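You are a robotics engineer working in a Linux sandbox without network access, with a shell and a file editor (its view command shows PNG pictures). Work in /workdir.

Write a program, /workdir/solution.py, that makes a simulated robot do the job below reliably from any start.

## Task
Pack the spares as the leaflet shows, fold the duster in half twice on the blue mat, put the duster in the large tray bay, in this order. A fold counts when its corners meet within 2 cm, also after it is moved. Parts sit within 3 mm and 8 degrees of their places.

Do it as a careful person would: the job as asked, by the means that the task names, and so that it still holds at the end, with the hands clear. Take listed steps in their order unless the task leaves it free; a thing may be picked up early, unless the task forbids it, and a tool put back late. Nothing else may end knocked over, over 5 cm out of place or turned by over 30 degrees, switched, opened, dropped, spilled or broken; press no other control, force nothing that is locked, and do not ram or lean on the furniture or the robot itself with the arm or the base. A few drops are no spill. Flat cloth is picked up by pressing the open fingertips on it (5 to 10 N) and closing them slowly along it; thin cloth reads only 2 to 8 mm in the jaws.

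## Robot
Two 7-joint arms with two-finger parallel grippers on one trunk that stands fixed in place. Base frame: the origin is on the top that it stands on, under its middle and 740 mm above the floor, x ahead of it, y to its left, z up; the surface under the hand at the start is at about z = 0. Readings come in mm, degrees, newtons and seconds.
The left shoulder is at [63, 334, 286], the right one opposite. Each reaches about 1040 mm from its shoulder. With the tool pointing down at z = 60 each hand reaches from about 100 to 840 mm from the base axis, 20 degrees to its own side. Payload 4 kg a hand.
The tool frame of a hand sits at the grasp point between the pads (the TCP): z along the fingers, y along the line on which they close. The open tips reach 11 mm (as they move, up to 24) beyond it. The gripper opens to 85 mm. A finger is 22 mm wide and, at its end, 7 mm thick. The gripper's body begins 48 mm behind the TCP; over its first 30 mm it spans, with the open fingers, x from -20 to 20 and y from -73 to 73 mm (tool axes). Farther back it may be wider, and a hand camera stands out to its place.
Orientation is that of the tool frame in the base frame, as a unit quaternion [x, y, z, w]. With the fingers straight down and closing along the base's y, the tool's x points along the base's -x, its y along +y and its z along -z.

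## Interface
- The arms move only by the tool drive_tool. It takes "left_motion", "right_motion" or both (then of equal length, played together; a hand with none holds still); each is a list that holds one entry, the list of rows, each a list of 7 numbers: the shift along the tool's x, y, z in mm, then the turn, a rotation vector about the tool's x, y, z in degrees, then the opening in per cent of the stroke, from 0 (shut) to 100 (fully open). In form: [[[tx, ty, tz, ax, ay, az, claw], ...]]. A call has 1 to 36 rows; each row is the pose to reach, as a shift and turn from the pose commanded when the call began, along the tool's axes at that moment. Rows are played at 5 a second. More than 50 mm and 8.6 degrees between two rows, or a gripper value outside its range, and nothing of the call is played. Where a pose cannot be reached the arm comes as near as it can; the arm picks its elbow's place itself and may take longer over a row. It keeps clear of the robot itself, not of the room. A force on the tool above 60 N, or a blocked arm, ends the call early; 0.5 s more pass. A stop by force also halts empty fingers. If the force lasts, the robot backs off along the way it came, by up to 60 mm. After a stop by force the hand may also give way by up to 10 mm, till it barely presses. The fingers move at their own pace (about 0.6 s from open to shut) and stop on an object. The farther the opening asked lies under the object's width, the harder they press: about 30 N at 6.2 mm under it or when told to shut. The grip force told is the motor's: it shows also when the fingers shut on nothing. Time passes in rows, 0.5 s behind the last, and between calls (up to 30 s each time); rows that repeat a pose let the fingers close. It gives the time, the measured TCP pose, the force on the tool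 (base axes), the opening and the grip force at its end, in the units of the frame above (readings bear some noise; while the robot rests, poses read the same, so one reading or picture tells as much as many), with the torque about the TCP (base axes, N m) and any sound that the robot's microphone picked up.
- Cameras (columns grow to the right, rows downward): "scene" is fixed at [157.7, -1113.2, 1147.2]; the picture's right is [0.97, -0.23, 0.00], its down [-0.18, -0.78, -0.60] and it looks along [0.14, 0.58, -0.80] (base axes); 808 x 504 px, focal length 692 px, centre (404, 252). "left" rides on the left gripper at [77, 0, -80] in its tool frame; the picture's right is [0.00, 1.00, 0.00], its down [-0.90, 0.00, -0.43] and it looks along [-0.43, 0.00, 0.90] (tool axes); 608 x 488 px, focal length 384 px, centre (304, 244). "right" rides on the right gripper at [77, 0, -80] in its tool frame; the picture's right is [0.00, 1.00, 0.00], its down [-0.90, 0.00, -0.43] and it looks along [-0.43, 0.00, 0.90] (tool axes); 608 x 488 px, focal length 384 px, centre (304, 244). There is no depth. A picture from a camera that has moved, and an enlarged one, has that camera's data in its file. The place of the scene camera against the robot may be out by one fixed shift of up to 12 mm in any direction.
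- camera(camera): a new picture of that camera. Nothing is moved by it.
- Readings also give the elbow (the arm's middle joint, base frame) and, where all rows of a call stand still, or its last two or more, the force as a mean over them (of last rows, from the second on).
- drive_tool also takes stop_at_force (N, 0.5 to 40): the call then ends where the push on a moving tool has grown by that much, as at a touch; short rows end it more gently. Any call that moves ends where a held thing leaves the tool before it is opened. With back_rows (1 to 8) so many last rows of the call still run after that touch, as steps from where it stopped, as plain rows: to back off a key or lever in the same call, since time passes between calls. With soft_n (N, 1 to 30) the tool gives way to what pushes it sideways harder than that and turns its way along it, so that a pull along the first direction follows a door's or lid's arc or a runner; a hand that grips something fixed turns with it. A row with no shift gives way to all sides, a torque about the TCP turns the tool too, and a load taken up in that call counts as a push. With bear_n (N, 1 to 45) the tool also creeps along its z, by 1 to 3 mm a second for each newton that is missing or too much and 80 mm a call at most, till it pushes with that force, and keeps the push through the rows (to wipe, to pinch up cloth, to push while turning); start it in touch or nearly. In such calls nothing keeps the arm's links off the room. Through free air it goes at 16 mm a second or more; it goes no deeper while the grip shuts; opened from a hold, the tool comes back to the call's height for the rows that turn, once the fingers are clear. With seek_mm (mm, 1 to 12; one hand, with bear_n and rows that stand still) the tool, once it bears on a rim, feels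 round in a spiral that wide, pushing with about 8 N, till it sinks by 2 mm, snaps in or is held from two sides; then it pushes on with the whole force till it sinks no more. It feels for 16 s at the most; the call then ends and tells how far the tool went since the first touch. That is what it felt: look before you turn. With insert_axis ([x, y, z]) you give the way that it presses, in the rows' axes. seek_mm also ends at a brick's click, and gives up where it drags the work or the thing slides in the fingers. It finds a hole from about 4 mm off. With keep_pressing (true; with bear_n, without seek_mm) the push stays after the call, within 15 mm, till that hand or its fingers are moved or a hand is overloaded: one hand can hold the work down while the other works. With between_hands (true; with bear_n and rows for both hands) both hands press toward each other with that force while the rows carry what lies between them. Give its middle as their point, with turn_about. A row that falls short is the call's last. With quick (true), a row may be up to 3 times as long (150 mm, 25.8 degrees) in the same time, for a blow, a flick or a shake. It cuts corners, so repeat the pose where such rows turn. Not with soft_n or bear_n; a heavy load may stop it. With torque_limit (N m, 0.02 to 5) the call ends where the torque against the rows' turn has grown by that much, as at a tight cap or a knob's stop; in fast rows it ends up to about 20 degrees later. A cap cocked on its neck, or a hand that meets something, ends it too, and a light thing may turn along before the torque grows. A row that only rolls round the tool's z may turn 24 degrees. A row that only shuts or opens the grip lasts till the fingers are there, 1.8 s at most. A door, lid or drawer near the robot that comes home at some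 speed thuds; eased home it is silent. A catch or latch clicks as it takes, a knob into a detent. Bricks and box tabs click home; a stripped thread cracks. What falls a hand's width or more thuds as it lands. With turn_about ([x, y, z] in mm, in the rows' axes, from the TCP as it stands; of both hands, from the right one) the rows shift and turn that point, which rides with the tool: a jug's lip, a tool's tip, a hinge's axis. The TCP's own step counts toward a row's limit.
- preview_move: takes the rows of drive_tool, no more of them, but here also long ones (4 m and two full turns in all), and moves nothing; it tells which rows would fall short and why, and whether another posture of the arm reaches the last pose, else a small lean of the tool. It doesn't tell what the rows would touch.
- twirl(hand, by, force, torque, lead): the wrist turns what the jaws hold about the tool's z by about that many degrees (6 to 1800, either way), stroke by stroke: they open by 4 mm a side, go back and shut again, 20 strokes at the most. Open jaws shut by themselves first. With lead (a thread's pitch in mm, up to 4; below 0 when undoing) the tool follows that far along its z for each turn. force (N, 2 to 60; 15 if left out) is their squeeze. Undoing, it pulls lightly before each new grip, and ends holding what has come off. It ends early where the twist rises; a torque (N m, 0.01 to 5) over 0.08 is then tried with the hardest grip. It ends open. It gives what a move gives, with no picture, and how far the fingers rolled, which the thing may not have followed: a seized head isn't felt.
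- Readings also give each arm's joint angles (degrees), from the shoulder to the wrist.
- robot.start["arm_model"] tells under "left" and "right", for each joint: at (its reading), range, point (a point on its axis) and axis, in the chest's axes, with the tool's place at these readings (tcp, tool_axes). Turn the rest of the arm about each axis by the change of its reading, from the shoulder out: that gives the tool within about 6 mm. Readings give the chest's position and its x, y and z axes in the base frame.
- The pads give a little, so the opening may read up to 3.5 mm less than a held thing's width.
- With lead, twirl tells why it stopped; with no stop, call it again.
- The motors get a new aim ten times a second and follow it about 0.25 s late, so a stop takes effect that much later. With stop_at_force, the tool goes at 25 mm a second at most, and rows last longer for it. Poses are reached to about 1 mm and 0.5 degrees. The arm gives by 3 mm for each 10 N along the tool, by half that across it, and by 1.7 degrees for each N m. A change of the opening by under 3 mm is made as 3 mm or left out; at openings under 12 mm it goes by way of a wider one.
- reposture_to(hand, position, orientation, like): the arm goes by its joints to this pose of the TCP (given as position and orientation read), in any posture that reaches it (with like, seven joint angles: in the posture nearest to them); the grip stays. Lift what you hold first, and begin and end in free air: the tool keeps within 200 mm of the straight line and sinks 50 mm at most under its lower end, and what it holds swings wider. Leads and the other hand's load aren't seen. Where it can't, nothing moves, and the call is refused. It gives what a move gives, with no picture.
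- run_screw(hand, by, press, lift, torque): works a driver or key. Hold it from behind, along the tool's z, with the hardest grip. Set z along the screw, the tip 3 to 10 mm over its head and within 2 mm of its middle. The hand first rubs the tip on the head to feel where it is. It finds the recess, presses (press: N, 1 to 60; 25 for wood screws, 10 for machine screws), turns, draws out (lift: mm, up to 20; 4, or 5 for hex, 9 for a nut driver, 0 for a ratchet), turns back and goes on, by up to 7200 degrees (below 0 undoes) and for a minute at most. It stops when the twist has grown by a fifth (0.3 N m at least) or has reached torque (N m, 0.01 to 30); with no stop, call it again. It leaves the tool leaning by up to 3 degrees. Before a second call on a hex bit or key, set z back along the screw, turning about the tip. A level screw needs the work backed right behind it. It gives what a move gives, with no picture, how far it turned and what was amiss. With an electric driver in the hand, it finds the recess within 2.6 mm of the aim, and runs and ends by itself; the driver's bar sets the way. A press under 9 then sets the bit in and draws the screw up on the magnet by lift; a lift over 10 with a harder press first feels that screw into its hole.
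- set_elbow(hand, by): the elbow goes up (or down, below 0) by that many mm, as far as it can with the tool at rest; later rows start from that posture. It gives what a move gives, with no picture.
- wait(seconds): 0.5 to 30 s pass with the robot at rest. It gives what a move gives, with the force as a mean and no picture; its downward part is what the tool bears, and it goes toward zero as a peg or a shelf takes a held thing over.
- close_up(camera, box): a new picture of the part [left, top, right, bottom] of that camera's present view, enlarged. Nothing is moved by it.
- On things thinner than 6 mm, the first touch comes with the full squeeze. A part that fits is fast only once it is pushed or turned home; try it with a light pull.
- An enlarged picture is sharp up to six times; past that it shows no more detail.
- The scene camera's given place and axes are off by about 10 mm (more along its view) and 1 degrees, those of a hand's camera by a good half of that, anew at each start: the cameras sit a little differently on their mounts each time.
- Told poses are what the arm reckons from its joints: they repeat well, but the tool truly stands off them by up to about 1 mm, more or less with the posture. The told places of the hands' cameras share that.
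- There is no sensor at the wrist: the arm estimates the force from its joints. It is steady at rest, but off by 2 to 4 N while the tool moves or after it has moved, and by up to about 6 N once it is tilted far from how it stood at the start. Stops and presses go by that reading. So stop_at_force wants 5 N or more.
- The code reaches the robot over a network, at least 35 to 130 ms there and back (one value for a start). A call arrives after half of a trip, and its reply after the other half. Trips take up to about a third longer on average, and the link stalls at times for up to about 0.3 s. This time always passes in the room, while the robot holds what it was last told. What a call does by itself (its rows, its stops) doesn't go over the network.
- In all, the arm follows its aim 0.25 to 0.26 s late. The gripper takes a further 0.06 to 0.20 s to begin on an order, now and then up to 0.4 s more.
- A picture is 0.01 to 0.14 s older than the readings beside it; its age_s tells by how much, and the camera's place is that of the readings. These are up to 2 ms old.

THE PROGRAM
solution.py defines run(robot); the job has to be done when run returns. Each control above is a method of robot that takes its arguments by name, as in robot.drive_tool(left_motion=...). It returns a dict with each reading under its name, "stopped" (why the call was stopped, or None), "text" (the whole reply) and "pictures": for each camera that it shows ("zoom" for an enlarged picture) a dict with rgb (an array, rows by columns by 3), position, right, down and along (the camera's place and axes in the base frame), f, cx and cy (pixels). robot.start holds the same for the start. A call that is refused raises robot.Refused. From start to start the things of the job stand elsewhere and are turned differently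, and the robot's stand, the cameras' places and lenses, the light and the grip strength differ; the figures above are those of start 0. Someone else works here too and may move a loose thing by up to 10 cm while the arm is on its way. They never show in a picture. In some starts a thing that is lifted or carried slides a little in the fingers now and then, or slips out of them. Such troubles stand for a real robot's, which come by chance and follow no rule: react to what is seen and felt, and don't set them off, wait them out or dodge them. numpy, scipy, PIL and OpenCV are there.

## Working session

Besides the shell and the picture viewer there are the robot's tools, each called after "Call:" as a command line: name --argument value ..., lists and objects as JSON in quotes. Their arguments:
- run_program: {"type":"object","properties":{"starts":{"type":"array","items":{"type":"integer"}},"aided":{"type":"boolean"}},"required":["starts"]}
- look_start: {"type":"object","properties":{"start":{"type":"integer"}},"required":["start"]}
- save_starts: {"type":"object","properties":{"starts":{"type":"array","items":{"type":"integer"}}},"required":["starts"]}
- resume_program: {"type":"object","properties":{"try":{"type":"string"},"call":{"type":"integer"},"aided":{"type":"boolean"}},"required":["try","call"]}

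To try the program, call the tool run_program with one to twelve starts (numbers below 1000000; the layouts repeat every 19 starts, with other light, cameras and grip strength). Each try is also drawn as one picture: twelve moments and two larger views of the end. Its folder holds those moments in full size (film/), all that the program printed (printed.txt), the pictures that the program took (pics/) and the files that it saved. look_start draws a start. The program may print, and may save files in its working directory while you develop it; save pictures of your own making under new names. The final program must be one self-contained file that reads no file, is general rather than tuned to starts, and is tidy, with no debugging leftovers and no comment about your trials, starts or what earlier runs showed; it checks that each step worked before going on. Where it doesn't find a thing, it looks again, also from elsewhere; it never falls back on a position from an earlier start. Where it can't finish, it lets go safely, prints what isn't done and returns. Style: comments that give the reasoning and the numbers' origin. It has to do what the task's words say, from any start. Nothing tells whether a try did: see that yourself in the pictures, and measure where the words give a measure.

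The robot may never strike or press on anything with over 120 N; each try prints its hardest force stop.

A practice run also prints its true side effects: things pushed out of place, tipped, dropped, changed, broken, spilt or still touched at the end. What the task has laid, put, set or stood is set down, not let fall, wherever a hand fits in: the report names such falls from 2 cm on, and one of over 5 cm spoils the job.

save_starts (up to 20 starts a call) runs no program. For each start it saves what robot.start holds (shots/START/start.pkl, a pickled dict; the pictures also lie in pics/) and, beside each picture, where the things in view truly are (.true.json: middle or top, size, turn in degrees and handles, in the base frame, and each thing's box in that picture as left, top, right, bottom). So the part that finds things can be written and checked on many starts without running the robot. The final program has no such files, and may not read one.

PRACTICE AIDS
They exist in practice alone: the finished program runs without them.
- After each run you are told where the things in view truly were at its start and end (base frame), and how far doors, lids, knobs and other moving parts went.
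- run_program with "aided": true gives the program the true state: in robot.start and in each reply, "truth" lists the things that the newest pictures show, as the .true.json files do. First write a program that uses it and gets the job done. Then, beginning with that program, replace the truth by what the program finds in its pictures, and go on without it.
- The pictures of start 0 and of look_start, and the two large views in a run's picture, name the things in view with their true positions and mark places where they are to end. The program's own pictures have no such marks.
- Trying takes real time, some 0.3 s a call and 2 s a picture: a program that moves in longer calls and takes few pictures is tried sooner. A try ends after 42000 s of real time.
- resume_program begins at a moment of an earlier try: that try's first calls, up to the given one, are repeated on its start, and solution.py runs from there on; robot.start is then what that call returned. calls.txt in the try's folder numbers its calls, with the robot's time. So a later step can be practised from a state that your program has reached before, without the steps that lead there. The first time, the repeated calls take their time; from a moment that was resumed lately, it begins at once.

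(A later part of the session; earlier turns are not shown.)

```bash
cd /workdir; cat dev/src/g_fold.py
```

```text
# --------------------------------------------------------------------------- the duster

CLOTH_TOP = MAT_TOP + 2.0
# Mat coordinates that leave room for both hands between the trunk, the right arm's foot, the leaflet and the tray.
RIGHT_HEM, NEAR_HEM, FAR_HEM = 160.0, -65.0, 205.0
FOLDED = DUSTER / 2 + 3   # width across a fold: its two halves never lie quite flush
MEET = 20.0     # how near to each other the corners of a fold have to be
LAYER = 0.85    # thickness of the cloth under a pressing finger
PINCH = 45.0    # opening from which flat cloth is gathered
INSET = 18.0    # from a corner to the middle of the fingers that hold it
OTHER = {"left": "right", "right": "left"}
ABREAST, WIDEST = 195.0, 285.0   # least and greatest distance of the hands side by side
PATIENCE = 7200.0                # seconds after which the duster is not begun again


class Folder:
    """Spreads the duster, folds it and lays it in the bay."""

    def __init__(self, bench):
        self.bench, self.arms, self.mat = bench, bench.arms, bench.mat
        self.yaw = self.mat.yaw + 180   # jaws across the line between the hands, cameras toward the tray
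        self.sure = []                  # places known to be the cloth's own corners
        self.used = []                  # places where it was last held
        self.repeats = 1                # how often in a row it was held there
        self.drawn = None               # the way that it was last drawn over the mat

    def late(self):
        """Whether this is the last attempt, which is carried through as well as it goes."""
        return self.arms.now["time_s"] > PATIENCE

    # ---- looking

    def view_of(self, hand, place, height):
        """The outline from right above `place`. The camera is tipped so that it shows above the fingers."""
        pose = Pose.looking(at_height(place, 0) - self.mat.u * height * np.tan(np.radians(13)),
                            height / np.cos(np.radians(13)), self.yaw, 13)
        view = self.bench.look(hand, pose)
        if hand == "left" and self.arms.now["left_joint angles"][2] < -50:   # its elbow is swinging out toward the wall
            self.bench.park(hand)
        return Outline(view, CLOTH_TOP)

    def survey(self, place=None):
        """The whole outline, wherever the duster has got to."""
        mat = self.mat
        place = mat(0, 70) if place is None else place
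        self.bench.park("right")
        for hand, place in (("left", place), ("left", mat(-120, 120)), ("right", mat(300, 0)), ("left", mat(20, 250))):
            if hand == "right":
                self.bench.park("left")
            outline = self.view_of(hand, place, 540)
            if outline.area and not outline.whole and np.hypot(*(outline.middle - place)[:2]) > 40:
                outline = self.view_of(hand, outline.middle, 560)
            if outline.area:
                return outline
            self.bench.park(hand)
        raise Trouble("the duster was not found")

    # ---- taking hold

    def reach(self, hand, tips, yaw, gap=0.0, way=None):
        """The pose with the fingertips at `tips`, leaning toward `way` as much as the arm needs. By
        default that is along the fingers' width, so that both of them touch."""
        if way is None:
            way = heading(yaw) * np.sign(heading(yaw) @ (SHOULDER[hand] - tips))
        pose = Pose.of_tips(tips, yaw, 0 * UP, gap)
        for _ in range(3):
            pose = Pose.of_tips(tips, yaw, Pose(pose.place, yaw).eased(hand, way).lean, gap)
        return pose

    def strain(self, hand, grip):
        """How awkward a grip is, from 0 on; infinite if the hand would be too near the tray's walls or the leaflet."""
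        (u, v), in_tray = self.mat.local(grip.place), self.bench.tray.local(grip.place)
        lean = np.linalg.norm(grip.lean)
        clear = u < 188 and v < (220 if u > -20 else 300) or hand == "right" and np.all(abs(in_tray - BAY_CENTRE) < (72, 58))
        if not clear or lean > 36 or np.hypot(*grip.place[:2]) < 80:
            return np.inf
        return lean / 100 + max(abs(grip.yaw - 110) - 60, 0) / 200

    def corner_grip(self, hand, outline, corner, toward, inset=INSET):
        """Jaws across the hem that runs from this corner toward the other hand, the outer finger off the cloth."""
        hem = unit(sum(corner.edges)) if corner.angle < 60 else max(corner.edges, key=lambda edge: edge @ toward)
        hem = hem if hem @ toward > 0.7 else toward
        frame = Frame(corner.place, bearing(hem))
        along, across = frame.local(outline.points).T
        under = across[(abs(along - inset) < 8) & (abs(across) < 45)]
        side = np.sign(frame.v @ (outline.middle - corner.place))
        # 6 mm inside the hem; a tip that is narrower than the jaws is taken by its middle.
        if len(under) == 0:
            offset = 0.0
        elif np.ptp(under) > 6 and (abs(along - inset)[abs(across) < 45] < 2).sum() > 5 and np.ptp(under) < 34:
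            offset = (under.max() + under.min()) / 2
        else:
            offset = side * (np.percentile(side * under, 15) + 6)
        yaw = bearing(hem if hand == "left" else -hem) + 180
        return self.reach(hand, frame(inset, offset, CLOTH_TOP), 135 + wrap(yaw - 135), PINCH)

    def holding(self, *hands):
        return all(self.arms.gripping(hand) for hand in hands)

    def pinch(self, grips):
        """Press the open fingertips on the cloth and shut them slowly. The force that the arm
        reckons may be some newtons off, so a hand that stays empty tries again with more."""
        arms, empty = self.arms, list(grips)
        if not arms.go(**{hand: grip.shifted(85 * UP) for hand, grip in grips.items()}):
            return False
        for force in (7, 10):
            arms.go(15.0, **{hand: [arms.aim[hand].but(place=grips[hand].place + 18 * UP), grips[hand].shifted(18 * UP)] for hand in empty})
            for hand in 2 * empty:
                if arms.force(hand)[2] < force / 2:
                    arms.touch(hand, arms.aim[hand].place[2] - grips[hand].place[2] + 9)
            for _ in range(3):   # cloth that slides from under a finger ends the call, as if it had been dropped
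                wide = max(map(arms.width, empty))
                if wide < 13 or arms.play({hand: [arms.aim[hand].but(gap=gap) for gap in closing(wide)] for hand in empty}, bear_n=force):
                    break
            log("  pinched", *[(h[0], round(arms.measured(h).place[2]), arms.width(h)) for h in grips])
            if not (empty := [hand for hand in grips if not self.holding(hand)]):
                return True
        return False

    def let_go(self, *hands, gap=36.0):
        self.arms.jaws(3, **{hand: gap for hand in hands})
        self.arms.lift(130, *hands, step=15.0)

    def ready(self):
        """Poses from which the hands can get to any grips side by side."""
        return {"left": Pose(self.mat(-80, 100, 220), self.yaw), "right": Pose(self.mat(160, 100, 220), self.yaw)}

    def abreast(self, us, path):
        """Poses that take the fingertips of the hands, each at its u, along a path of (v, z)."""
        return {hand: [self.reach(hand, self.mat(u, v, z), self.yaw, way=-self.mat.v) for v, z in path] for hand, u in us.items()}

    def track(self, us, path, step=20.0):
        return self.arms.go(step, -self.mat.v, **self.abreast(us, path))

    def raising(self, grips, us, z):
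        """Poses from two grips up to the height z over the mat's middle. The hands swing round each
        other, since on straight lines they could come too close."""
        starts = {hand: grip.shifted(60 * UP).but(gap=0.0) for hand, grip in grips.items()}
        ends = self.abreast(us, [(100, z)])
        rows = {hand: [starts[hand]] for hand in HANDS}
        for t in (0.25, 0.5, 0.75, 1.0):
            left, right = (starts[hand].toward(ends[hand][0], t) for hand in HANDS)
            line = right.place - left.place
            apart = unit(line) * max(us["right"] - us["left"] - np.linalg.norm(line), 0) / 2
            rows["left"].append(left.shifted(-apart).eased("left"))
            rows["right"].append(right.shifted(apart).eased("right"))
        return rows

    @staticmethod
    def stations(grips, beyond):
        """The hands' u that keep their distance, with `beyond` mm of cloth outside the right one."""
        span = min(np.hypot(*(grips["right"].place - grips["left"].place)[:2]), WIDEST)
        return {"left": RIGHT_HEM - beyond - span, "right": RIGHT_HEM - beyond}

    # ---- spreading

    def rate(self, corner):
        return corner.clean + 0.2 * (corner.angle < 100) + 0.4 * corner.among(self.sure) - 0.3 * self.repeats * corner.among(self.used)

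    def best_pair(self, outline):
        """The two places most likely to be the ends of one hem, and the grips for them; None if there are none."""
        plans, longest = [], DUSTER + 30 if outline.area > 0.6 * DUSTER ** 2 else np.inf   # opposite corners would halve it
        for left, right in outline.pairs():
            span = np.linalg.norm(right.place - left.place)
            toward = unit(right.place - left.place)
            # The arms can cross only a little. Two doubled corners would just keep the folds between them.
            if ABREAST + 2 * INSET < span < longest and toward[1] < 0.5 and max(left.clean, right.clean) > 0.55:
                # A grip creases the corner beside it. Once the duster is open, they are taken as far off as there is room for.
                inset = min((span - ABREAST) / 2, 2 * INSET if outline.area > 0.85 * DUSTER ** 2 else INSET)
                grips = {"left": self.corner_grip("left", outline, left, toward, inset),
                         "right": self.corner_grip("right", outline, right, -toward, inset)}
                merit = self.rate(left) + self.rate(right) - sum(self.strain(*g) for g in grips.items())
                merit += (span < DUSTER + 15) * (0.3 + 0.5 * outline.straight(left.place, right.place))
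                if outline.area > 0.85 * DUSTER ** 2:   # from the far side it is laid out best, with the fingers plumb
                    merit += 0.4 * (min(self.mat.local(c.place)[1] for c in (left, right)) > 130)
                plans.append((merit, (left, right), grips, inset + right.short))
        for merit, pair, grips, overhang in sorted((p for p in plans if p[0] > -np.inf), key=lambda plan: -plan[0])[:8]:
            up = self.raising(grips, self.stations(grips, overhang), 290)
            if self.arms.can({hand: [self.ready()[hand], grip.shifted(85 * UP), grip] + up[hand] for hand, grip in grips.items()}):
                log(" pair", merit, *[c.clean for c in pair], *[c.short for c in pair], *[self.mat.local(g.place) for g in grips.values()],
                    *[round(g.yaw) for g in grips.values()], np.linalg.norm(grips["right"].lean))
                return pair, grips, overhang
            log(" cannot", merit, *[self.mat.local(g.place) for g in grips.values()])
        return None

    def lay_out(self, beyond, onward, stretch=False, flap=0.0):
        """Hang the duster from both hands and lay it out toward the far (1) or near (-1) side of the mat.
        It is held `beyond` mm from its right side, and `flap` mm farther in than at its hem."""
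        mat, arms = self.mat, self.arms
        us = self.stations(arms.aim, beyond)
        arms.go(25.0, **self.raising(arms.aim, us, 290))
        if not self.holding(*HANDS):
            return self.go_on_singly()
        room = us["left"] - (us["right"] - WIDEST)
        if stretch and room > 15:
            # A stop at 5 N comes some 15 mm after the cloth is taut, as the arms give.
            arms.go(5.0, left=arms.aim["left"].shifted(-room * mat.u), stop_at_force=5)
            us["left"] = min(us["left"], mat.local(arms.aim["left"].place)[0] + 15)
            log("  taut", us["right"] - us["left"], arms.now["stopped"] and "stop", arms.force("left") @ mat.u)
        first, last = (NEAR_HEM - 22, FAR_HEM - 22) if onward > 0 else (FAR_HEM + 5, NEAR_HEM + 8)
        # Some 245 mm hang below the fingers. The hands go a little farther than that, so that it ends up taut.
        for path, step in (([(first, 290), (first, 262 - flap)], 25.0), ([(last - (70 + flap) * onward, 70), (last - flap * onward, 12)], 15.0)):
            if not self.holding(*HANDS) or not self.track(us, path, step):
                return self.go_on_singly()
        log("  held", arms.width("left"), arms.width("right"))
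        self.let_go(*HANDS)
        self.used = [mat(us["left"] - INSET, last + 15 * onward), mat(RIGHT_HEM, last + 15 * onward)]
        self.drawn = onward * mat.v

    def go_on_singly(self):
        """One of two hands has lost the duster: the other still has to lay it down."""
        hand = max(HANDS, key=self.arms.width)
        log("  singly", hand, self.arms.width(hand))
        self.let_go(OTHER[hand])
        self.bench.park(OTHER[hand])
        if self.holding(hand):
            self.trail(hand)
        self.let_go(hand)

    def hang_out(self, outline, turn_over, pair, grips, overhang):
        """Take it at two places and lay it out anew."""
        left, right = (corner.place for corner in pair)
        # It leaves the jaws cleanly only if it trails on the side where it lay when they took it. That matters
        # when these are surely its corners; if not, it is laid outward, where its next ones are best reached.
        onward = -1 if np.cross(right - left, outline.middle - left)[2] > 0 else 1
        onward = -onward if turn_over else onward if min(map(self.rate, pair)) > 0.6 else 1
        log("  flip" if turn_over else "  same", onward)
        self.arms.go(**self.ready())
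        self.repeats = self.repeats + 1 if all(c.among(self.used) for c in pair) else 1
        self.sure, self.used = [], [left, right]
        if self.pinch(grips):
            self.lay_out(overhang, onward, stretch=not outline.straight(left, right))
        else:
            self.let_go(*HANDS)

    def drag_out(self, outline):
        """Begin afresh: hang the duster from one hand, by its top layer and near one of its own corners.
        On the tray's smooth floor a pinch takes all layers, so from there it is only brought back, with those corners trailing."""
        plans, in_tray = [], np.all(abs(self.bench.tray.local(outline.middle)) < TRAY_HALF)
        for corner in outline.corners():
            inward = unit(sum(corner.edges))
            merit = self.rate(corner) + corner.among(self.sure)
            if in_tray and self.sure:
                merit = np.linalg.norm(corner.place - self.sure[0]) / 100
            for hand in HANDS:
                for depth in (40, 70):
                    grip = self.reach(hand, corner.place + depth * inward, 135 + wrap(bearing(inward) - 45, 180), PINCH)
                    plans.append((merit - self.strain(hand, grip) - (hand == "right") - depth / 30, hand, grip, corner))
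        for merit, hand, grip, corner in sorted(plans, key=lambda plan: -plan[0]):
< truncated lines 252-445 >
... - quad[k]), bearing(quad[k] - quad[3 - k]))
        x, y = frame.local(outline.points).T
        far, near = (np.median(x[(abs(y) < 25) & (side * x > 100)]) for side in (1, -1))
        # Half of what it lacks in length there is creased up at the hem that was last held.
        creased = 0 if self.drawn is None else round(self.drawn @ frame.u) * max(DUSTER + 1 - far + near, 0) / 2
        return frame((far + near + creased) / 2, 0, CLOTH_TOP)

    def fold_once(self, quad, outline):
        """Lift it by its midline, so that both halves hang equally long, and lay them toward the near side."""
        right, left = (self.midway(outline, quad, k) for k in (0, 1))
        yaw = 135 + wrap(bearing(right - left) + 45)
        self.arms.go(**self.ready())
        if self.pinch({"left": self.reach("left", left, yaw, PINCH), "right": self.reach("right", right, yaw, PINCH)}):
            us = self.stations(self.arms.aim, 28)
            self.arms.go(15.0, **self.raising(self.arms.aim, us, 166))
            self.track(us, [(FAR_HEM, 166)])
            # The hems are swept along the mat before they bear weight, so that none of them is left curled ahead.
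            self.track(us, [(FAR_HEM - 5, 128), (160, 114), (115, 85), (70, 40), (35, 12)], 12.0)
            log("  held", self.arms.width("left"), self.arms.width("right"))
        self.let_go(*HANDS, gap=34.0)

    def overlap(self, quad, bottoms):
        """Of the half-folded duster: its top layer's right and left corners, and how far each is from the one below
        it, to the right and outward. `bottoms` keeps where those have shown, as they may get covered."""
        hem, tops, lacks = Frame(quad[0], bearing(quad[0] - quad[1])), [], np.zeros((2, 2))
        for k in (0, 1):
            top, other = self.corner("left", quad, k)
            tops.append(top)
            if np.linalg.norm(other - top) > 3.5:   # less is only the hem's own thickness
                bottoms[k] = other
            if k in bottoms:
                lacks[k] = hem.local(bottoms[k]) - hem.local(top)
        for k in {0, 1} - set(bottoms):   # what lacks at one end stands over at the other
            lacks[k, 0] = 0.7 * lacks[1 - k, 0]
        return tops, lacks

    def even_up(self, quad, tops, lacks):
        """Draw the top layer straight, if that gains anything. Cloth can be pulled but not pushed, and it swings
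        round like a sheet of paper: for each mm that a corner is pulled aside, the other one goes 1.2 mm outward."""
        moves = np.transpose([(1, -0.1, 1, 1.2), (-1, 1.2, -1, -0.1)])   # of both corners, as the right or the left one is pulled
        pulls = nnls(moves, 0.9 * lacks.ravel())[0]   # a little less, since too much can't be undone
        k, hem = int(pulls.argmax()), Frame((0, 0), bearing(quad[0] - quad[1]))
        way = hem(*(moves @ pulls).reshape(2, 2)[k])
        if np.linalg.norm(way) < 5:
            return False
        self.draw(tops[k] - 28 * outward(quad, k), way, 2)
        log("  evened", k, hem.local(way), snap=1)
        return True

    def unfold(self, quad, tops):
        """Open the half-folded duster again: pinch the top layer alone, with both fingers inside its corners `tops`."""
        hem = Frame((quad[0] + quad[1]) / 2, bearing(quad[0] - quad[1]))
        grips = {hand: self.reach(hand, hem(u, np.clip(hem.local(top)[1], -35, 0) - 32, CLOTH_TOP + 2), 135 + wrap(hem.yaw + 45), PINCH)
                 for hand, u, top in zip(("right", "left"), (100, -100), tops)}
        if all(self.strain(*grip) < np.inf for grip in grips.items()):
            log(" unfold")
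            self.arms.go(**self.ready())
            if self.pinch(grips):
                self.lay_out(35, 1, flap=20)
            else:
                self.let_go(*HANDS)

    def take_edge(self, hand, edge, inward, yaw, layers, depths, draw=0.0, ease=0):
        """Take all layers at an edge, where a pinch would gather only the top one. One finger presses on them and
        draws the top layer inward by `draw`. Then the other comes down on the mat and shoves the edge up to the
        first. From the opening `ease` on they stop pressing, so that a thick arch is not crushed into pleats.
        Gives at which of the `depths` from the edge they are held, or None."""
        arms, high = self.arms, LAYER * layers

        def pose(inner, gap, level, z):   # the hand rolls so that the outer finger is on that level
            tips = at_height(edge, MAT_TOP + (high + level) / 2 + z) + (inner - max(gap, 8) / 2) * inward
            return Pose.of_tips(tips, yaw, np.degrees((high - level) / (max(gap, 14) + 7)) * inward, gap)
        # The outer finger starts 10 mm off the edge, and is 20 thick at the height of the tray's rim.
        if self.bench.tray.local(edge)[0] > -TRAY_HALF[0] - 34:
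            return None
        self.bench.park(OTHER[hand])
        for depth in depths:   # enough for the layers to arch up between the fingers
            wide = min(depth + 10, STROKE)
            down = [pose(depth - draw, wide - draw, 5 * (draw > 0), z) for z in (60, 10, 3, -1, -1)]
            shut = [pose(depth, gap, 0, -1.8) for gap in (wide, *closing(wide))]
            if not arms.can({hand: [down[0], down[-1], shut[-1]]}):
                log("  no take")
                return None
            arms.go(**{hand: down[0]})
            arms.go(8.0, **{hand: down[1:]})
            if draw > 0:
                arms.go(**{hand: [pose(depth - d, wide - d, 5, -1) for d in (*np.arange(draw, 3, -4), 0, 0)]})
            if ease:
                arms.play({hand: [p for p in shut if p.gap >= ease + 3] + [pose(depth, ease, 0, -1.8)] * 2}, bear_n=10)
                log("  arched", snap=1)
                arms.play({hand: [pose(depth - (ease - max(gap, 8)) / 2, gap, 0, z) for gap, z in easing(ease)]})
            else:
                arms.play({hand: shut}, bear_n=10)
            arms.go(3.0, **{hand: [arms.aim[hand].but(gap=0.0).shifted(4 * UP)] * 5})
            log("  taken", depth, draw, arms.width(hand), snap=1)
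            # The top layer alone, doubled, reads 2 mm. A kink that stands across the jaws keeps them from the inner layers.
            if 2.2 < arms.width(hand) < (99 if ease or depth == depths[-1] else 7.5):
                return depth
            arms.go(**{hand: [pose(depth, gap, 0, 0) for gap in (14, 25, 40, 55, wide)]})
            arms.lift(110, hand)
            draw = 0.0
        return None

    def fold_twice(self, outline, quad, shift):
        """Turn the right end over onto the left one like a page. The top layer's corners lie `shift` to the
        right of the bottom one's. False if it wasn't got hold of."""
        arms, share = self.arms, 0.63   # held nearer the open side, which would otherwise trail behind
        start, end = quad[:2] + (1 - share) * DUSTER / 2 * np.cross(unit(quad[0] - quad[1]), UP)
        along = unit(end - start)
        start, yaw = outline.edge(start, along), self.yaw - 90 + wrap(bearing(along) - self.yaw)
        if (depth := self.take_edge("left", start, along, yaw, 2, (61, 74, 67), max(19 + share * shift, 0))) is None:
            return False
        held, hinge = arms.aim["left"].but(gap=0.0), at_height((start + end) / 2, 0)
        radius = (end - start) @ along / 2 - depth + 15   # the arch that is held takes that much with it
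        # The fingers lean over with the page as far as the trunk lets them, so that the hem flops outward when they open.
        for lean in (35, 20, 5):
            arc = [Pose.of_tips(hinge - radius * np.cos(np.pi * t) * along + (8 + 10 * t + 0.8 * radius * np.sin(np.pi * t)) * UP,
                                yaw, -lean * t * along, 0.0) for t in np.linspace(0, 1, 9)[2:]]
            out = arc[-1].but(lean=-lean / 2 * along, gap=24.0)
            away = [out.shifted(45 * along + 2 * UP), out.shifted(50 * along + 60 * UP)]
            if arms.can({"left": [arc[-1].but(gap=24.0), *away]}):
                break
        arms.go(8.0, left=[held.shifted(3 * along + 15 * UP), held.shifted(18 * along + 40 * UP)])
        arms.go(12.0, left=arc)
        arms.jaws(2, left=24.0)
        arms.go(6.0, left=away)
        log("  turned", lean, snap=1)
        for t in (0.62, 0.88):
            self.smooth(t * quad[1] + (1 - t) * quad[2] - (92 if depth < 70 else 118) * along, along, 4, 5.0)
        return True

    def match_page(self, quad):
        """Draw the turned page's corner onto the left one of the half-folded duster, and
        3 mm beyond it, as the upper layers fall back a little when the stack is carried."""
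        hem = Frame(quad[1], bearing(quad[0] - quad[1]))
        for _ in range(2):
            top = self.corner("left", quad, 1)[0]
            short, aside = np.maximum(hem.local(top) * (1, -1) + (3, 0), 0)
            if short > 35:   # its hem still lies curled back
                self.sweep_out(0.9 * quad[1] + 0.1 * quad[2], -hem.u, short / 2, 4)
            elif np.hypot(short, aside) > 7:
                self.draw(top - 38 * outward(quad, 1), 0.85 * (aside * hem.v - short * hem.u), 4)
                log("  drawn", np.array([-short, aside]), snap=1)
            else:
                break

    def measure(self, hand, place, height=330, length=FOLDED, slack=(18, 18, 30, 30)):
        """Outline and corners of the folded duster, the open right and left ones first; no corners unless it is
        half its width by this length. Away from the open corner there is more slack, as a pleat does no harm there."""
        self.bench.park(OTHER[hand])
        outline = self.view_of(hand, place, height)
        if not outline.area:
            return outline, None
        quad = outline.quad(self.mat.yaw)
        log(" measure", lengths(quad), *outline.misfit(quad), outline.whole, snap=1)
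        return outline, quad if np.all(abs(lengths(quad) - (length, FOLDED) * 2) < slack) else None

    def apart(self, hand, place, spare=0.0):
        """How far the corners of the twice folded duster are from meeting, if the page may be too long by `spare`."""
        outline, quad = self.measure(hand, place)
        if quad is None:
            return np.inf
        top, other = self.corner(hand, quad, 1)
        self.sure = [top]
        # A lower layer that falls short is hidden, but it leaves its other half longer than half the duster.
        # Across the first fold the stack is 5 mm wider anyway, as that fold's two halves never lie quite flush.
        tip = outline.points[np.argsort(np.linalg.norm(outline.points - quad[1], axis=1))[:80]]
        excess = max(((tip - quad[k]) @ unit(quad[1] - quad[k])).max() - DUSTER / 2 - more for k, more in ((0, spare / 2 - 1), (2, 4)))
        log(" APART", hand, np.linalg.norm(top - other), np.linalg.norm((top - quad[1])[:2]), 2 * excess, snap=1)
        return max(2 * excess, *(np.linalg.norm((top - p)[:2]) for p in (other, quad[1])))

    def fold(self):
        """Spread it and fold it twice. Gives how far its corners are from meeting."""
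        if (flat := self.spread()) is None:
            return np.inf
        self.fold_once(*flat)
        self.sure, self.used, self.drawn = [], [], None
        bottoms = {}
        for rounds in range(5):
            outline, quad = self.measure("left", self.mat(30, 95), 500, DUSTER + 6, 35)
            if quad is None:
                break
            tops, lacks = self.overlap(quad, bottoms)
            log(" HALF", lacks.ravel())
            if rounds < 2 and self.even_up(quad, tops, lacks):
                continue
            askew = np.linalg.norm(lacks, axis=1).max() > MEET or abs(lengths(quad) - (DUSTER + 6, FOLDED) * 2).max() > 18
            if askew and not self.late():
                self.unfold(quad, tops)
                break
            if self.fold_twice(outline, quad, -lacks[0, 0]):
                self.match_page(quad)
                return self.apart("left", (quad[1] + quad[2]) / 2 + DUSTER / 4 * unit(quad[0] - quad[1]), MEET)
        return np.inf

    # ---- putting away

    def stow(self):
        """Take it by the second fold, which leaves its corners untouched, and lay it in the bay.
        False if it wasn't got hold of."""
        arms, tray = self.arms, self.bench.tray
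        for _ in range(2):
            outline, quad = self.measure("left", self.mat(-45, 110))
            if quad is None:
                return False
            ahead = unit(quad[0] + quad[3] - quad[1] - quad[2])
            edge = outline.edge((quad[0] + quad[3]) / 2, -ahead)
            # A deep grip keeps the layers as they lie. A shallow one draws the upper ones back by some 20 mm, as a long page needs.
            depths = (45, 45) if lengths(quad)[0] > FOLDED + 9 else (77, 77, 67)
            if depth := self.take_edge("right", edge, -ahead, 135 + wrap(bearing(ahead) - 45), 4, depths, ease=27):
                break
        else:
            return False

        def pose(place, z, way, lean=20, gap=0.0):   # the fingers point back to the cloth that trails from them
            return Pose.of_tips(at_height(place, z), 135 + wrap(bearing(way) - 45), -lean * way, gap)
        start = edge - (depth - 4) * ahead
        gate = tray(-175, -35)
        way = unit(at_height(gate - start - 25 * ahead, 0))
        arms.go(10.0, right=[pose(start + 3 * ahead, 18, ahead, 15), pose(start + 25 * ahead, 40, unit(ahead + way))])
        arms.go(15.0, right=[pose(start + 25 * ahead + 50 * way, 45, way), pose(gate - 30 * way, 50, way), pose(gate, 60, unit(way + tray.u))])
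        log("  gate", arms.width("right"), snap=1)
        path = ((-110, 62, 20), (-50, 56, 20), (0, 32, 20), (45, 12, 15))
        arms.go(12.0, right=[pose(tray(u, -64), z, tray.u, lean) for u, z, lean in path])
        log("  landed", arms.width("right"), snap=1)
        arms.jaws(3, right=40.0)
        arms.lift(120, "right")
        log("  opened", snap=1)
        self.pat(tray(25, -64), tray(60, -64), 3, 6)
        return True

    def in_bay(self):
        """Whether all of it lies within the bay's walls."""
        tray = self.bench.tray
        outline = self.view_of("right", tray(*BAY_CENTRE), 330)
        return outline.area > 0 and np.all(abs(tray.local(outline.points) - BAY_CENTRE) < BAY_HALF)


def astride(pin, way, yaw, gap, above):
    """The pose with the outside of one fingertip at `pin`, and the other finger along `way`, that far `above` it."""
    lean = np.arcsin(above / (gap + 7))
    return Pose.of_tips(pin + (gap / 2 + 7) * (np.cos(lean) * way + np.sin(lean) * UP), yaw, np.degrees(lean) * way, gap)


def closing(wide):
    """Openings for a slow pinch. Under 12 mm each step would go by way of a wider one, so the last stretch is one step."""
    return [wide, wide, wide, *np.arange(wide - 4, 12.5, -4), 0, 0, 0]


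def easing(gap):
    """Openings and rises by which pressing fingers come off the mat and shut on the ridge between them."""
    return (gap, 1), (gap, 3), (gap - 4, 4), ((gap + 9) / 2, 5), (13, 5), (0, 5), (0, 5), (0, 5)
```

```bash
cd /workdir; sed -n 250,447p dev/src/g_fold.py
```

```text
                    plans.append((merit - self.strain(hand, grip) - (hand == "right") - depth / 30, hand, grip, corner))
        for merit, hand, grip, corner in sorted(plans, key=lambda plan: -plan[0]):
            self.bench.park(OTHER[hand])
            if merit > -np.inf and self.arms.can({hand: [grip.shifted(85 * UP), grip]}):
                log(" drag", hand, self.mat.local(grip.place), grip.yaw)
                self.sure, self.used = [], [corner.place]
                if not (self.pinch({hand: grip}) and self.trail(hand, 270 if in_tray else 400)):
                    self.let_go(hand)
                return
        raise Trouble("the duster lies where it can't be picked up")

    def trail(self, hand, z=400):
        """Draw the duster out along the mat, from hanging at the height z. What trails farthest is a corner. Hung from that
        as well, it shows the next corners. True if it has been let go."""
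        mat, arms = self.mat, self.arms
        start, end = (mat(130, 60, 365), mat(-140, 180, 40)) if hand == "left" else (mat(-90, 130, z), mat(150, 110, 40))
        arms.lift(250 if hand == "left" else z, hand, step=25.0)
        for place, step in ((start, 25.0), (end, 20.0)):
            if self.holding(hand):
                arms.go(step, **{hand: Pose(place, self.yaw)})
        self.used, self.drawn = [], unit(at_height(end - start, 0))
        if hand == "right" or not self.holding(hand):
            return False
        outline = self.view_tail()
        tail = min(outline.corners() if outline.area else [], key=lambda c: c.place @ self.drawn, default=None)
        if tail is None:
            return False
        grip = self.corner_grip("right", outline, tail, unit(at_height(end - tail.place, 0)))
        log(" tail", mat.local(grip.place), grip.yaw, np.linalg.norm(grip.lean))
        if np.hypot(*(grip.place - end)[:2]) < ABREAST - 20 or self.strain("right", grip) == np.inf or not arms.can(
                {"right": [grip.shifted(85 * UP), grip]}):
            return False
        if not self.pinch({"right": grip}):
            self.let_go("right")
            return False
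        self.lay_out(INSET, 1, stretch=True)
        self.sure = self.used[1:]
        return True

    def view_tail(self):
        return Outline(self.bench.look("right", Pose.looking(self.mat(20, 100), 420, self.yaw, 20)), CLOTH_TOP)

    def lies_flat(self, outline, limit):
        """Its corners, if it lies open and nothing is amiss by `limit`."""
        quad = outline.quad(self.mat.yaw)
        short, bulge = outline.misfit(quad)
        log(" flat?", outline.area / DUSTER ** 2, lengths(quad), short, bulge, once=1)
        amiss = max(*short, bulge - 12, *abs(lengths(quad) - DUSTER - 1) - 3)
        return quad if outline.whole and outline.area > 0.88 * DUSTER ** 2 and amiss < limit else None

    def straighten(self, outline):
        """Of a duster that lies open but for its corners: get those out. Each mend has the shortfalls that it suits,
        for corners that are curled up and for others: working outward would only roll a tuck farther under."""
        for mend, curled, other in ((self.sweep_out, (15, 45), (0, 0)), (self.roll_out, (8, 45), (8, TUCK)),
                                    (self.untuck, (0, 0), (9, 21)), (self.roll_out, (9, 45), (9, TUCK))):
            if (quad := self.lies_flat(outline, 45)) is None:
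                break
            faults = []
            for k, short in enumerate(outline.misfit(quad)[0]):
                least, most = curled if outline.curled(quad[k], short) else other
                if least <= short < most:
                    faults.append((quad[k], outward(quad, k), short))
                elif mend == self.untuck and short < 9 and self.drawn is not None:   # the hem that was held may be tucked under as a whole
                    for j in (k ^ 1, 3 - k):
                        way, lack = unit(quad[k] - quad[j]), DUSTER + 1 - np.linalg.norm(quad[k] - quad[j])
                        if way @ self.drawn > 0.8 and 11 < lack < 30:
                            faults.append((quad[k] + 20 * unit(quad[j ^ 2] - quad[k]), way, max(lack, 14)))
            for fault in faults:
                mend(*fault, 1)
            outline = self.survey(quad.mean(axis=0)) if faults else outline
        return outline

    def part_tails(self, outline):
        """Doubled over, it trails two corners, one on the other, just where a finger has to press. Draw the
        upper one back; or, if that turns out to be the longer one, farther out. Gives the new outline."""
        tail = outline.farthest(-self.drawn)
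        inward = unit(at_height(outline.middle - tail, 0))
        self.draw(tail + 68 * inward, 45 * inward, 2)
        outline = self.survey()
        if ((shorter := outline.farthest(-self.drawn)) - tail) @ inward > 12:
            self.draw(shorter + 35 * inward, -75 * inward, 2)
            outline = self.survey()
        return outline

    def spread(self):
        """Lay the duster out again and again, each time by its best corners, until it lies flat.
        Gives its corners and outline, or None."""
        best, stale = 0.7, 2   # heaped or folded, it is first hung from one hand
        for rounds in range(12):
            outline = self.straighten(self.survey())
            # Each new grip creases it too, so a fault that stays is put up with in the end.
            if (quad := self.lies_flat(outline, 25 if self.late() else min(8 + 0.7 * rounds, 14))) is not None:
                return quad, outline
            open_part = outline.area / DUSTER ** 2
            if self.drawn is not None:   # what trails farthest lies farthest from the hands, and of a square that is a corner
                outline = self.part_tails(outline) if 0.33 < open_part < 0.6 else outline
                self.sure, self.drawn = self.sure + [outline.farthest(-self.drawn)], None
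            best, stale = (open_part, 0) if open_part > best + 0.08 else (best, stale + 1)
            if stale < (5 if best > 0.8 and open_part > 0.55 else 2) and (plan := self.best_pair(outline)) is not None:
                quad = self.lies_flat(outline, 45)   # turned over, a tuck becomes a curl, which a finger can reach
                self.hang_out(outline, quad is not None and outline.tucked(quad), *plan)
            else:
                self.drag_out(outline)
                best, stale = 0.0, 0
        return None

    # ---- smoothing

    def pressing(self, hand, place, yaw, layers, height):
        """The pose of the shut fingers at this height over where they would press that many layers flat."""
        in_tray = np.all(abs(self.bench.tray.local(place)) < TRAY_HALF)
        floor = TRAY_FLOOR if in_tray else MAT_TOP * (abs(self.mat.local(place)).max() < MAT_HALF + 6)
        lean = np.linalg.norm(self.reach(hand, at_height(place, floor), yaw, way=-self.mat.v).lean)
        touch = floor + LAYER * layers + 7 * np.sin(np.radians(lean))   # leaning, they touch with an edge
        return self.reach(hand, at_height(place, touch + height), yaw, way=-self.mat.v)

    def work(self, way, poses, step, *yaws):
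        """With whichever hand can, and its jaws along `way` if it can: go through poses(hand, yaw), the first
        and last of which are in free air."""
        square = sorted((y for y in bearing(way) + (-90, 90, 270, 450) if -25 < y < 295), key=lambda y: abs(y - 130))
        for hand in HANDS:
            for yaw in (*square, *yaws):
                rows = poses(hand, yaw)
                if self.strain(hand, rows[len(rows) // 2]) == np.inf or np.linalg.norm(rows[-2].lean) > 40:
                    continue
                self.bench.park(OTHER[hand])
                # On the near side the hand is under the other arm, and has to come out before it can rise.
                above, after = rows[0].shifted(45 * UP), rows[-1].shifted(45 * UP)
                out = after.shifted(max(70 - self.mat.local(after.place)[1], 0) * self.mat.v)
                if self.arms.can({hand: [above, rows[2], rows[-2], after, out]}):
                    self.arms.go(**{hand: [above, rows[0]]})
                    self.arms.go(step, -self.mat.v, **{hand: rows[1:]})
                    self.arms.go(**{hand: [after, out]})
                    return
        log("  no stroke")

    def stroke(self, origin, way, layers, path, step):
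        """Take the shut fingers of either hand along a path of (distance from `origin` along `way`, height).
        The arm gives 3 mm at 10 N, so that a height of -1 presses lightly and one of -3 firmly."""
        path = (path[0][0], 25), *path, (path[-1][0], 25)
        self.work(way, lambda hand, yaw: [self.pressing(hand, origin + d * way, yaw, layers, z) for d, z in path], step, self.yaw)

    def roll_out(self, corner, way, short, layers):
        """Pat toward a corner in low hops. The hops lift a dog-ear over, and the pats take out its crease.
        A plain stroke would not do: the cloth clings to the fingers and pleats ahead of them."""
        reach = max(2 * short + 15, 37)
        stops, hop = np.linspace(-reach, -4, int(reach / 12) + 1, retstep=True)
        path = [(d + ahead, z) for d in stops for ahead, z in ((0, 6), (0, 2), (0, -3), (0, -3), (0, 2.5), (hop / 2, 6))]
        self.stroke(corner, way, layers, path[:-1], 8.0)
        log("  rolled", short, snap=1)

    def pat(self, start, end, count, layers):
        """Press straight down at so many places from `start` to `end`."""
        stops = np.linspace(0, np.linalg.norm(end - start), count)
        self.stroke(start, unit(end - start), layers, [(d, z) for d in stops for z in (25, 8, -3, -3, 25)][1:-1], 20.0)
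        log("  patted", snap=1)

    def smooth(self, pin, way, layers, above):
        """Hold the cloth down at `pin` with one finger and spread the other along `way`, that far `above` it.
        5 mm above, it rolls out a hem that lies curled back; lower, it irons a fold."""
        path = [(14, 25), (14, 4), *((gap, -2) for gap in np.linspace(14, STROKE, 13)), (STROKE, -2), (STROKE, 25)]
        self.work(way, lambda hand, yaw: [astride(at_height(pin, MAT_TOP + LAYER * layers + z), way, yaw, gap, above) for gap, z in path], 11.0)
        log("  smoothed", snap=1)

    def sweep_out(self, corner, way, short, layers):
        """Roll out a large curl, which would rather push the whole duster along than open."""
        self.smooth(corner - max(2 * short + 30, 92) * way, way, layers, 5.0)

    def untuck(self, corner, way, short, layers):
        """Press on a corner that is tucked under and draw it inward: its tip clings to what is below and comes
        out behind the fingers. Then step back onto the tip and draw it out to its place."""
        on, off = -0.9 * short - 7, -2.9 * short - 11
        self.stroke(corner, way, layers, [(on, 2), (on, -1), (on, -1), (off, -1), (off, -1), (off, 5), (off + short, 5),
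                                          (off + short, -2), (off + short, -2), (-7, -1), (-7, -3), (-7, -3)], 4.0)
        log("  untucked", short, snap=1)

    def draw(self, start, way, layers):
        """Move the top layer by one finger. The others stay, as the mat holds better than cloth on cloth."""
        by = np.linalg.norm(way)
        self.stroke(start, way / by, layers, [(0, 8), (0, 2), (0, -1), (0, -1), (by, -1), (by, -1)], 8.0)

    def corner(self, hand, quad, k):
        """A close look at the right (0) or left (1) open corner of a stack: where the top layer's corner
        is, and the one that shows farthest from it."""
        self.bench.park(OTHER[hand])
        frame = Frame(quad[k], bearing(outward(quad, k)) - 45)
        view = self.bench.look(hand, Pose.looking(frame(-50, -20) if k else frame(-38, -38), 230, self.yaw + 45 + 45 * k, 19))
        top, other = (frame(*p) for p in layers_at(view, frame))
        log("  corner", k, self.mat.local(quad[k]), self.mat.local(top), self.mat.local(other), snap=view)
        return top, other

    # ---- folding

    def midway(self, outline, quad, k):
        """The place on the open duster's midline that is 35 mm from its right (0) or left (1) side."""
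        frame = Frame((quad[k] + quad[3 - k]) / 2 + 35 * unit(quad[1 - k] - quad[k]), bearing(quad[k] - quad[3 - k]))
        x, y = frame.local(outline.points).T
        far, near = (np.median(x[(abs(y) < 25) & (side * x > 100)]) for side in (1, -1))
```

```bash
cd /workdir; cat dev/src/z_run.py dev/harness.py dev/once.py dev/mk.sh dev/build.sh; python dev/chain.py '198_*'
```

```text
# --------------------------------------------------------------------------- the job

def log(*words, show=False, snap=0, once=0):
    pass


def fold_and_stow(bench, packer):
    """Begin again from the open duster until it lies in the bay with its corners together. How the lower
    layers come to lie can't be corrected once they are stacked."""
    folder, mishaps = Folder(bench), 0
    while mishaps < 4:
        try:
            # The pictures give the corners' distance to about 2 mm. On the mat the fold has the benefit
            # of that doubt, since it is judged once more in the bay, where it has not.
            if folder.fold() < (np.inf if folder.late() else MEET + 2):
                packer.pack_all()   # also finds the tray anew
                if folder.stow() and folder.in_bay() and folder.apart("right", bench.tray(*BAY_CENTRE)) < MEET - 2:
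                    return
            print("The duster is not folded neatly enough.")
        except (Trouble, bench.robot.Refused, cv2.error, ValueError) as trouble:   # the last two: an outline too odd to be fitted
            print(f"An attempt at the duster broke off: {trouble}.")
            mishaps += 1
            clear_hands(bench)
        log(" REDO", round(bench.arms.now["time_s"]))
        if folder.late():
            break
    raise Trouble("it does not lie in the bay with its corners together")


def clear_hands(bench):
    """Set down whatever a hand still holds, and take both out of the way."""
    arms = bench.arms
    for hand in HANDS:
        if arms.gripping(hand):
            arms.touch(hand, max(arms.aim[hand].place[2] - 30, 1), 6)
            arms.jaws(3, **{hand: min(arms.width(hand) + 20, STROKE)})
        arms.lift(HOVER, hand)
    for hand in HANDS:
        bench.park(hand)


def run(robot):
    bench = Bench(robot)
    packer = Packer(bench)
    undone = "the spares are not packed, and the duster is not folded or put away"
    try:
        bench.get_bearings()
        packer.survey()
        packer.pack_all()
        undone = "the duster is not folded and put away"
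        fold_and_stow(bench, packer)
        undone = "the spares are not all in place"
        if wrong := packer.misplaced():
            raise Trouble(f"the {wrong[0].name} has left its holder")
        print("Done: the spares are packed, and the folded duster lies in the bay.")
    except (Trouble, robot.Refused) as trouble:
        print(f"Not done: {undone} ({trouble}).")
    clear_hands(bench)


# --------------------------------------------------------------------------- practice log
import pickle
_S = dict(calls=0, bench=None, truth=None, order=None, last="")
np.set_printoptions(precision=1, suppress=True, linewidth=170)


def _corners(ordered=True):
    t, b = _S["truth"], _S["bench"]
    if not t or "own_corners" not in t or b.mat is None:
        return ""
    C = np.array(t["own_corners"])
    C = C[_S["order"]] if ordered and _S["order"] else C
    return " ".join(",".join(str(int(round(x))) for x in c) for c in np.c_[b.mat.local(C), C[:, 2]]) + f" |{max(np.linalg.norm(p - q) for p in C for q in C):.0f}"


def log(*w, show=False, snap=0, once=0):
    b = _S["bench"]
    if snap:
        if _S["truth"] and w[0].strip() in ("taken", "turned", "gate", "opened", "evened", "drawn"):
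            b.robot.camera(camera="scene")
        w = (*w, _corners())
    s = " ".join(f"{x:.2f}".rstrip("0").rstrip(".") if isinstance(x, (float, np.floating)) else str(x) for x in w)
    if once and s == _S["last"]:
        return
    _S["last"] = s
    with open("log.txt", "a") as f:
        f.write(f"[{_S['calls']}] {s}\n")
    if b and b.tray is not None:
        pickle.dump(dict(mount=b.mount, white=b.white, tray=(b.tray.centre, b.tray.yaw), mat=b.mat and (b.mat.centre, b.mat.yaw)), open("bench.pkl", "wb"))


class _Counted:
    def __init__(s, r):
        s._r = r

    def __getattr__(s, k):
        a = getattr(s._r, k)
        if not callable(a) or k == "Refused":
            return a

        def f(**y):
            _S["calls"] += 1
            r = a(**y)
            if k == "camera":
                _S["truth"] = next((t for t in r.get("truth", []) if t["name"] == "duster"), _S["truth"])
            if k == "preview_move" and "fall short" in r["text"]:
                log("  ?? cannot", r["text"][r["text"].index("fall short"):][:160].replace("\n", " "))
            if "left_joint angles" in r:
                with open("joints.txt", "a") as fj:
                    fj.write(f"{_S['calls']} " + " | ".join(" ".join(f"{x:.0f}" for x in r[h + "_position"]) + " : " + " ".join(f"{x:.0f}" for x in r[h + "_joint angles"]) for h in HANDS) + "\n")
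            if k == "drive_tool":
                note = [r["stopped"][:150]] if r["stopped"] and "as was asked" not in r["stopped"] else []
                note += [f"{h} F {np.array(r[h + '_contact_force'])}" for h in HANDS if np.linalg.norm(r[h + "_contact_force"]) > 14]
                if note:
                    log("  !!", *note)
            return r
        return f


_init, _view_of, _fold_once = Bench.__init__, Folder.view_of, Folder.fold_once


def _new_init(s, robot):
    _init(s, _Counted(robot))
    _S["bench"] = s


def _new_view_of(s, *a):
    o = _view_of(s, *a)
    log(" truth", _corners(False))
    return o


def _new_fold_once(s, quad, *a):
    if _S["truth"] and "own_corners" in _S["truth"]:
        _S["order"] = [int(np.linalg.norm(np.array(_S["truth"]["own_corners"]) - quad[k], axis=1).argmin()) for k in (3, 0, 1, 2)]
    log(" FLAT", round(s.arms.now["time_s"]), _corners())
    return _fold_once(s, quad, *a)


Bench.__init__, Folder.view_of, Folder.fold_once = _new_init, _new_view_of, _new_fold_once


# practice: cloth only, one attempt
Packer.survey = Packer.pack_all = lambda s: None
Packer.misplaced = lambda s: []
_fold_once2 = Folder.fold_once


def _last(s, *a):
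    global PATIENCE
    PATIENCE = 0
    return _fold_once2(s, *a)


Folder.fold_once = _last
_survey = Folder.survey


def _short_survey(s, *a):
    if s.arms.now["time_s"] > 520:
        raise Trouble("practice limit")
    return _survey(s, *a)


Folder.survey = _short_survey
#!/bin/bash
# mk.sh patience : solution.py = program + practice log
cd /workdir; bash dev/build.sh; cat dev/main.py dev/harness.py > solution.py; echo "PATIENCE = $1" >> solution.py; python3 -c "import solution"
#!/bin/bash
cat /workdir/dev/src/*.py > /workdir/dev/main.py
198/44 | TB  -3,  2  -5,  1 | 4       -25,  2,10 -24,  3, 2  -4,  2, 1 =25/27 m 1, 4, 9 | 10      -14,  6,16 -20,  0, 6  -6,  1, 0 =20/22 m 6, 8,-17
198/45 | TB  -9, -1 -13,  3 | 3.2      -8,  5,14  -9,  5, 1  -5,  4, 1 =10/16 m 2, 5,12 | 6.8       5,  5,15  -4,  0, 3  -4,  2, 1 =10/16 m 7,10, 8
198/46 | TB  -3,  3  -8,  0 | 5.6      -5, 10,11  -9,  8, 5  -5,  3, 0 =12/15 m 3, 7,20 | 8        10, 10,12   2,  7, 6   4,  3, 1 =14/18 m 8, 8,18
198/47 | TB  -4,  2  -3, 10 | 2.7     -17,  3,11 -15, 14,11  -4,  4, 1 =20/23 m10,15,32
198/48 | TB  -7, -6 -11,  5 | 3.3     -11,  1,11  -5,  8, 6 -10,  0, 4 =11/15 m 6, 6,14 | 5.9       4,  4,16   8, 11, 9   2,  2, 8 =13/16 m 8, 6,16
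198/49 | TB  25, -2  18,-24 | 10.3/7.1 -6,  2, 3   3,  3, 2   1, -1, 2 = 9/ 9 m 2, 7,18 | 5.3      17,  5,-4  22,  7,-5  27,  5,-5 =27/27 m17,20,19
198/51 | TB   0,  1  -4,  4 | 3.5     -16,  4, 0   3, -3, 3   1,  0, 2 =20/20 m 1, 3,20 | 7.5      -8, -2,16   2, -4,13   5,  2, 4 =13/18 m 9, 7, 3
198/52 | TB  -7,  4  -7,  2 | 8.4/3     1,  6, 2  24,  4, 4  -6,  2, 2 =30/30 m 5, 4,15 | 8         9,  4,10  23,  7,13   0,  5, 3 =24/27 m 7,12,11
198/53 | TB  12,-10   3, -6 | 3.5       7, -4, 2  -7,-13, 0   8, -8, 2 =16/16 m52,57, 3 | 6.5      24, -2, 1  13, -9, 0  20, -4, 0 =24/24 m63,63,31
198/54 | TB  -1,  3  -3,  1 | 3.6     -11,  6, 7 -22, 11, 0  -8,  6, 0 =24/24 m22,19,20 | 7.3      -7,  6,13 -14,  9, 0   0,  4, 1 =16/16 m 8,10,15
198/55 | TB  15,  7  12,-23 | 4.4      -8,-10,-1 -14,-17, 1   1,  0, 2 =22/22 m19,12,-1
```

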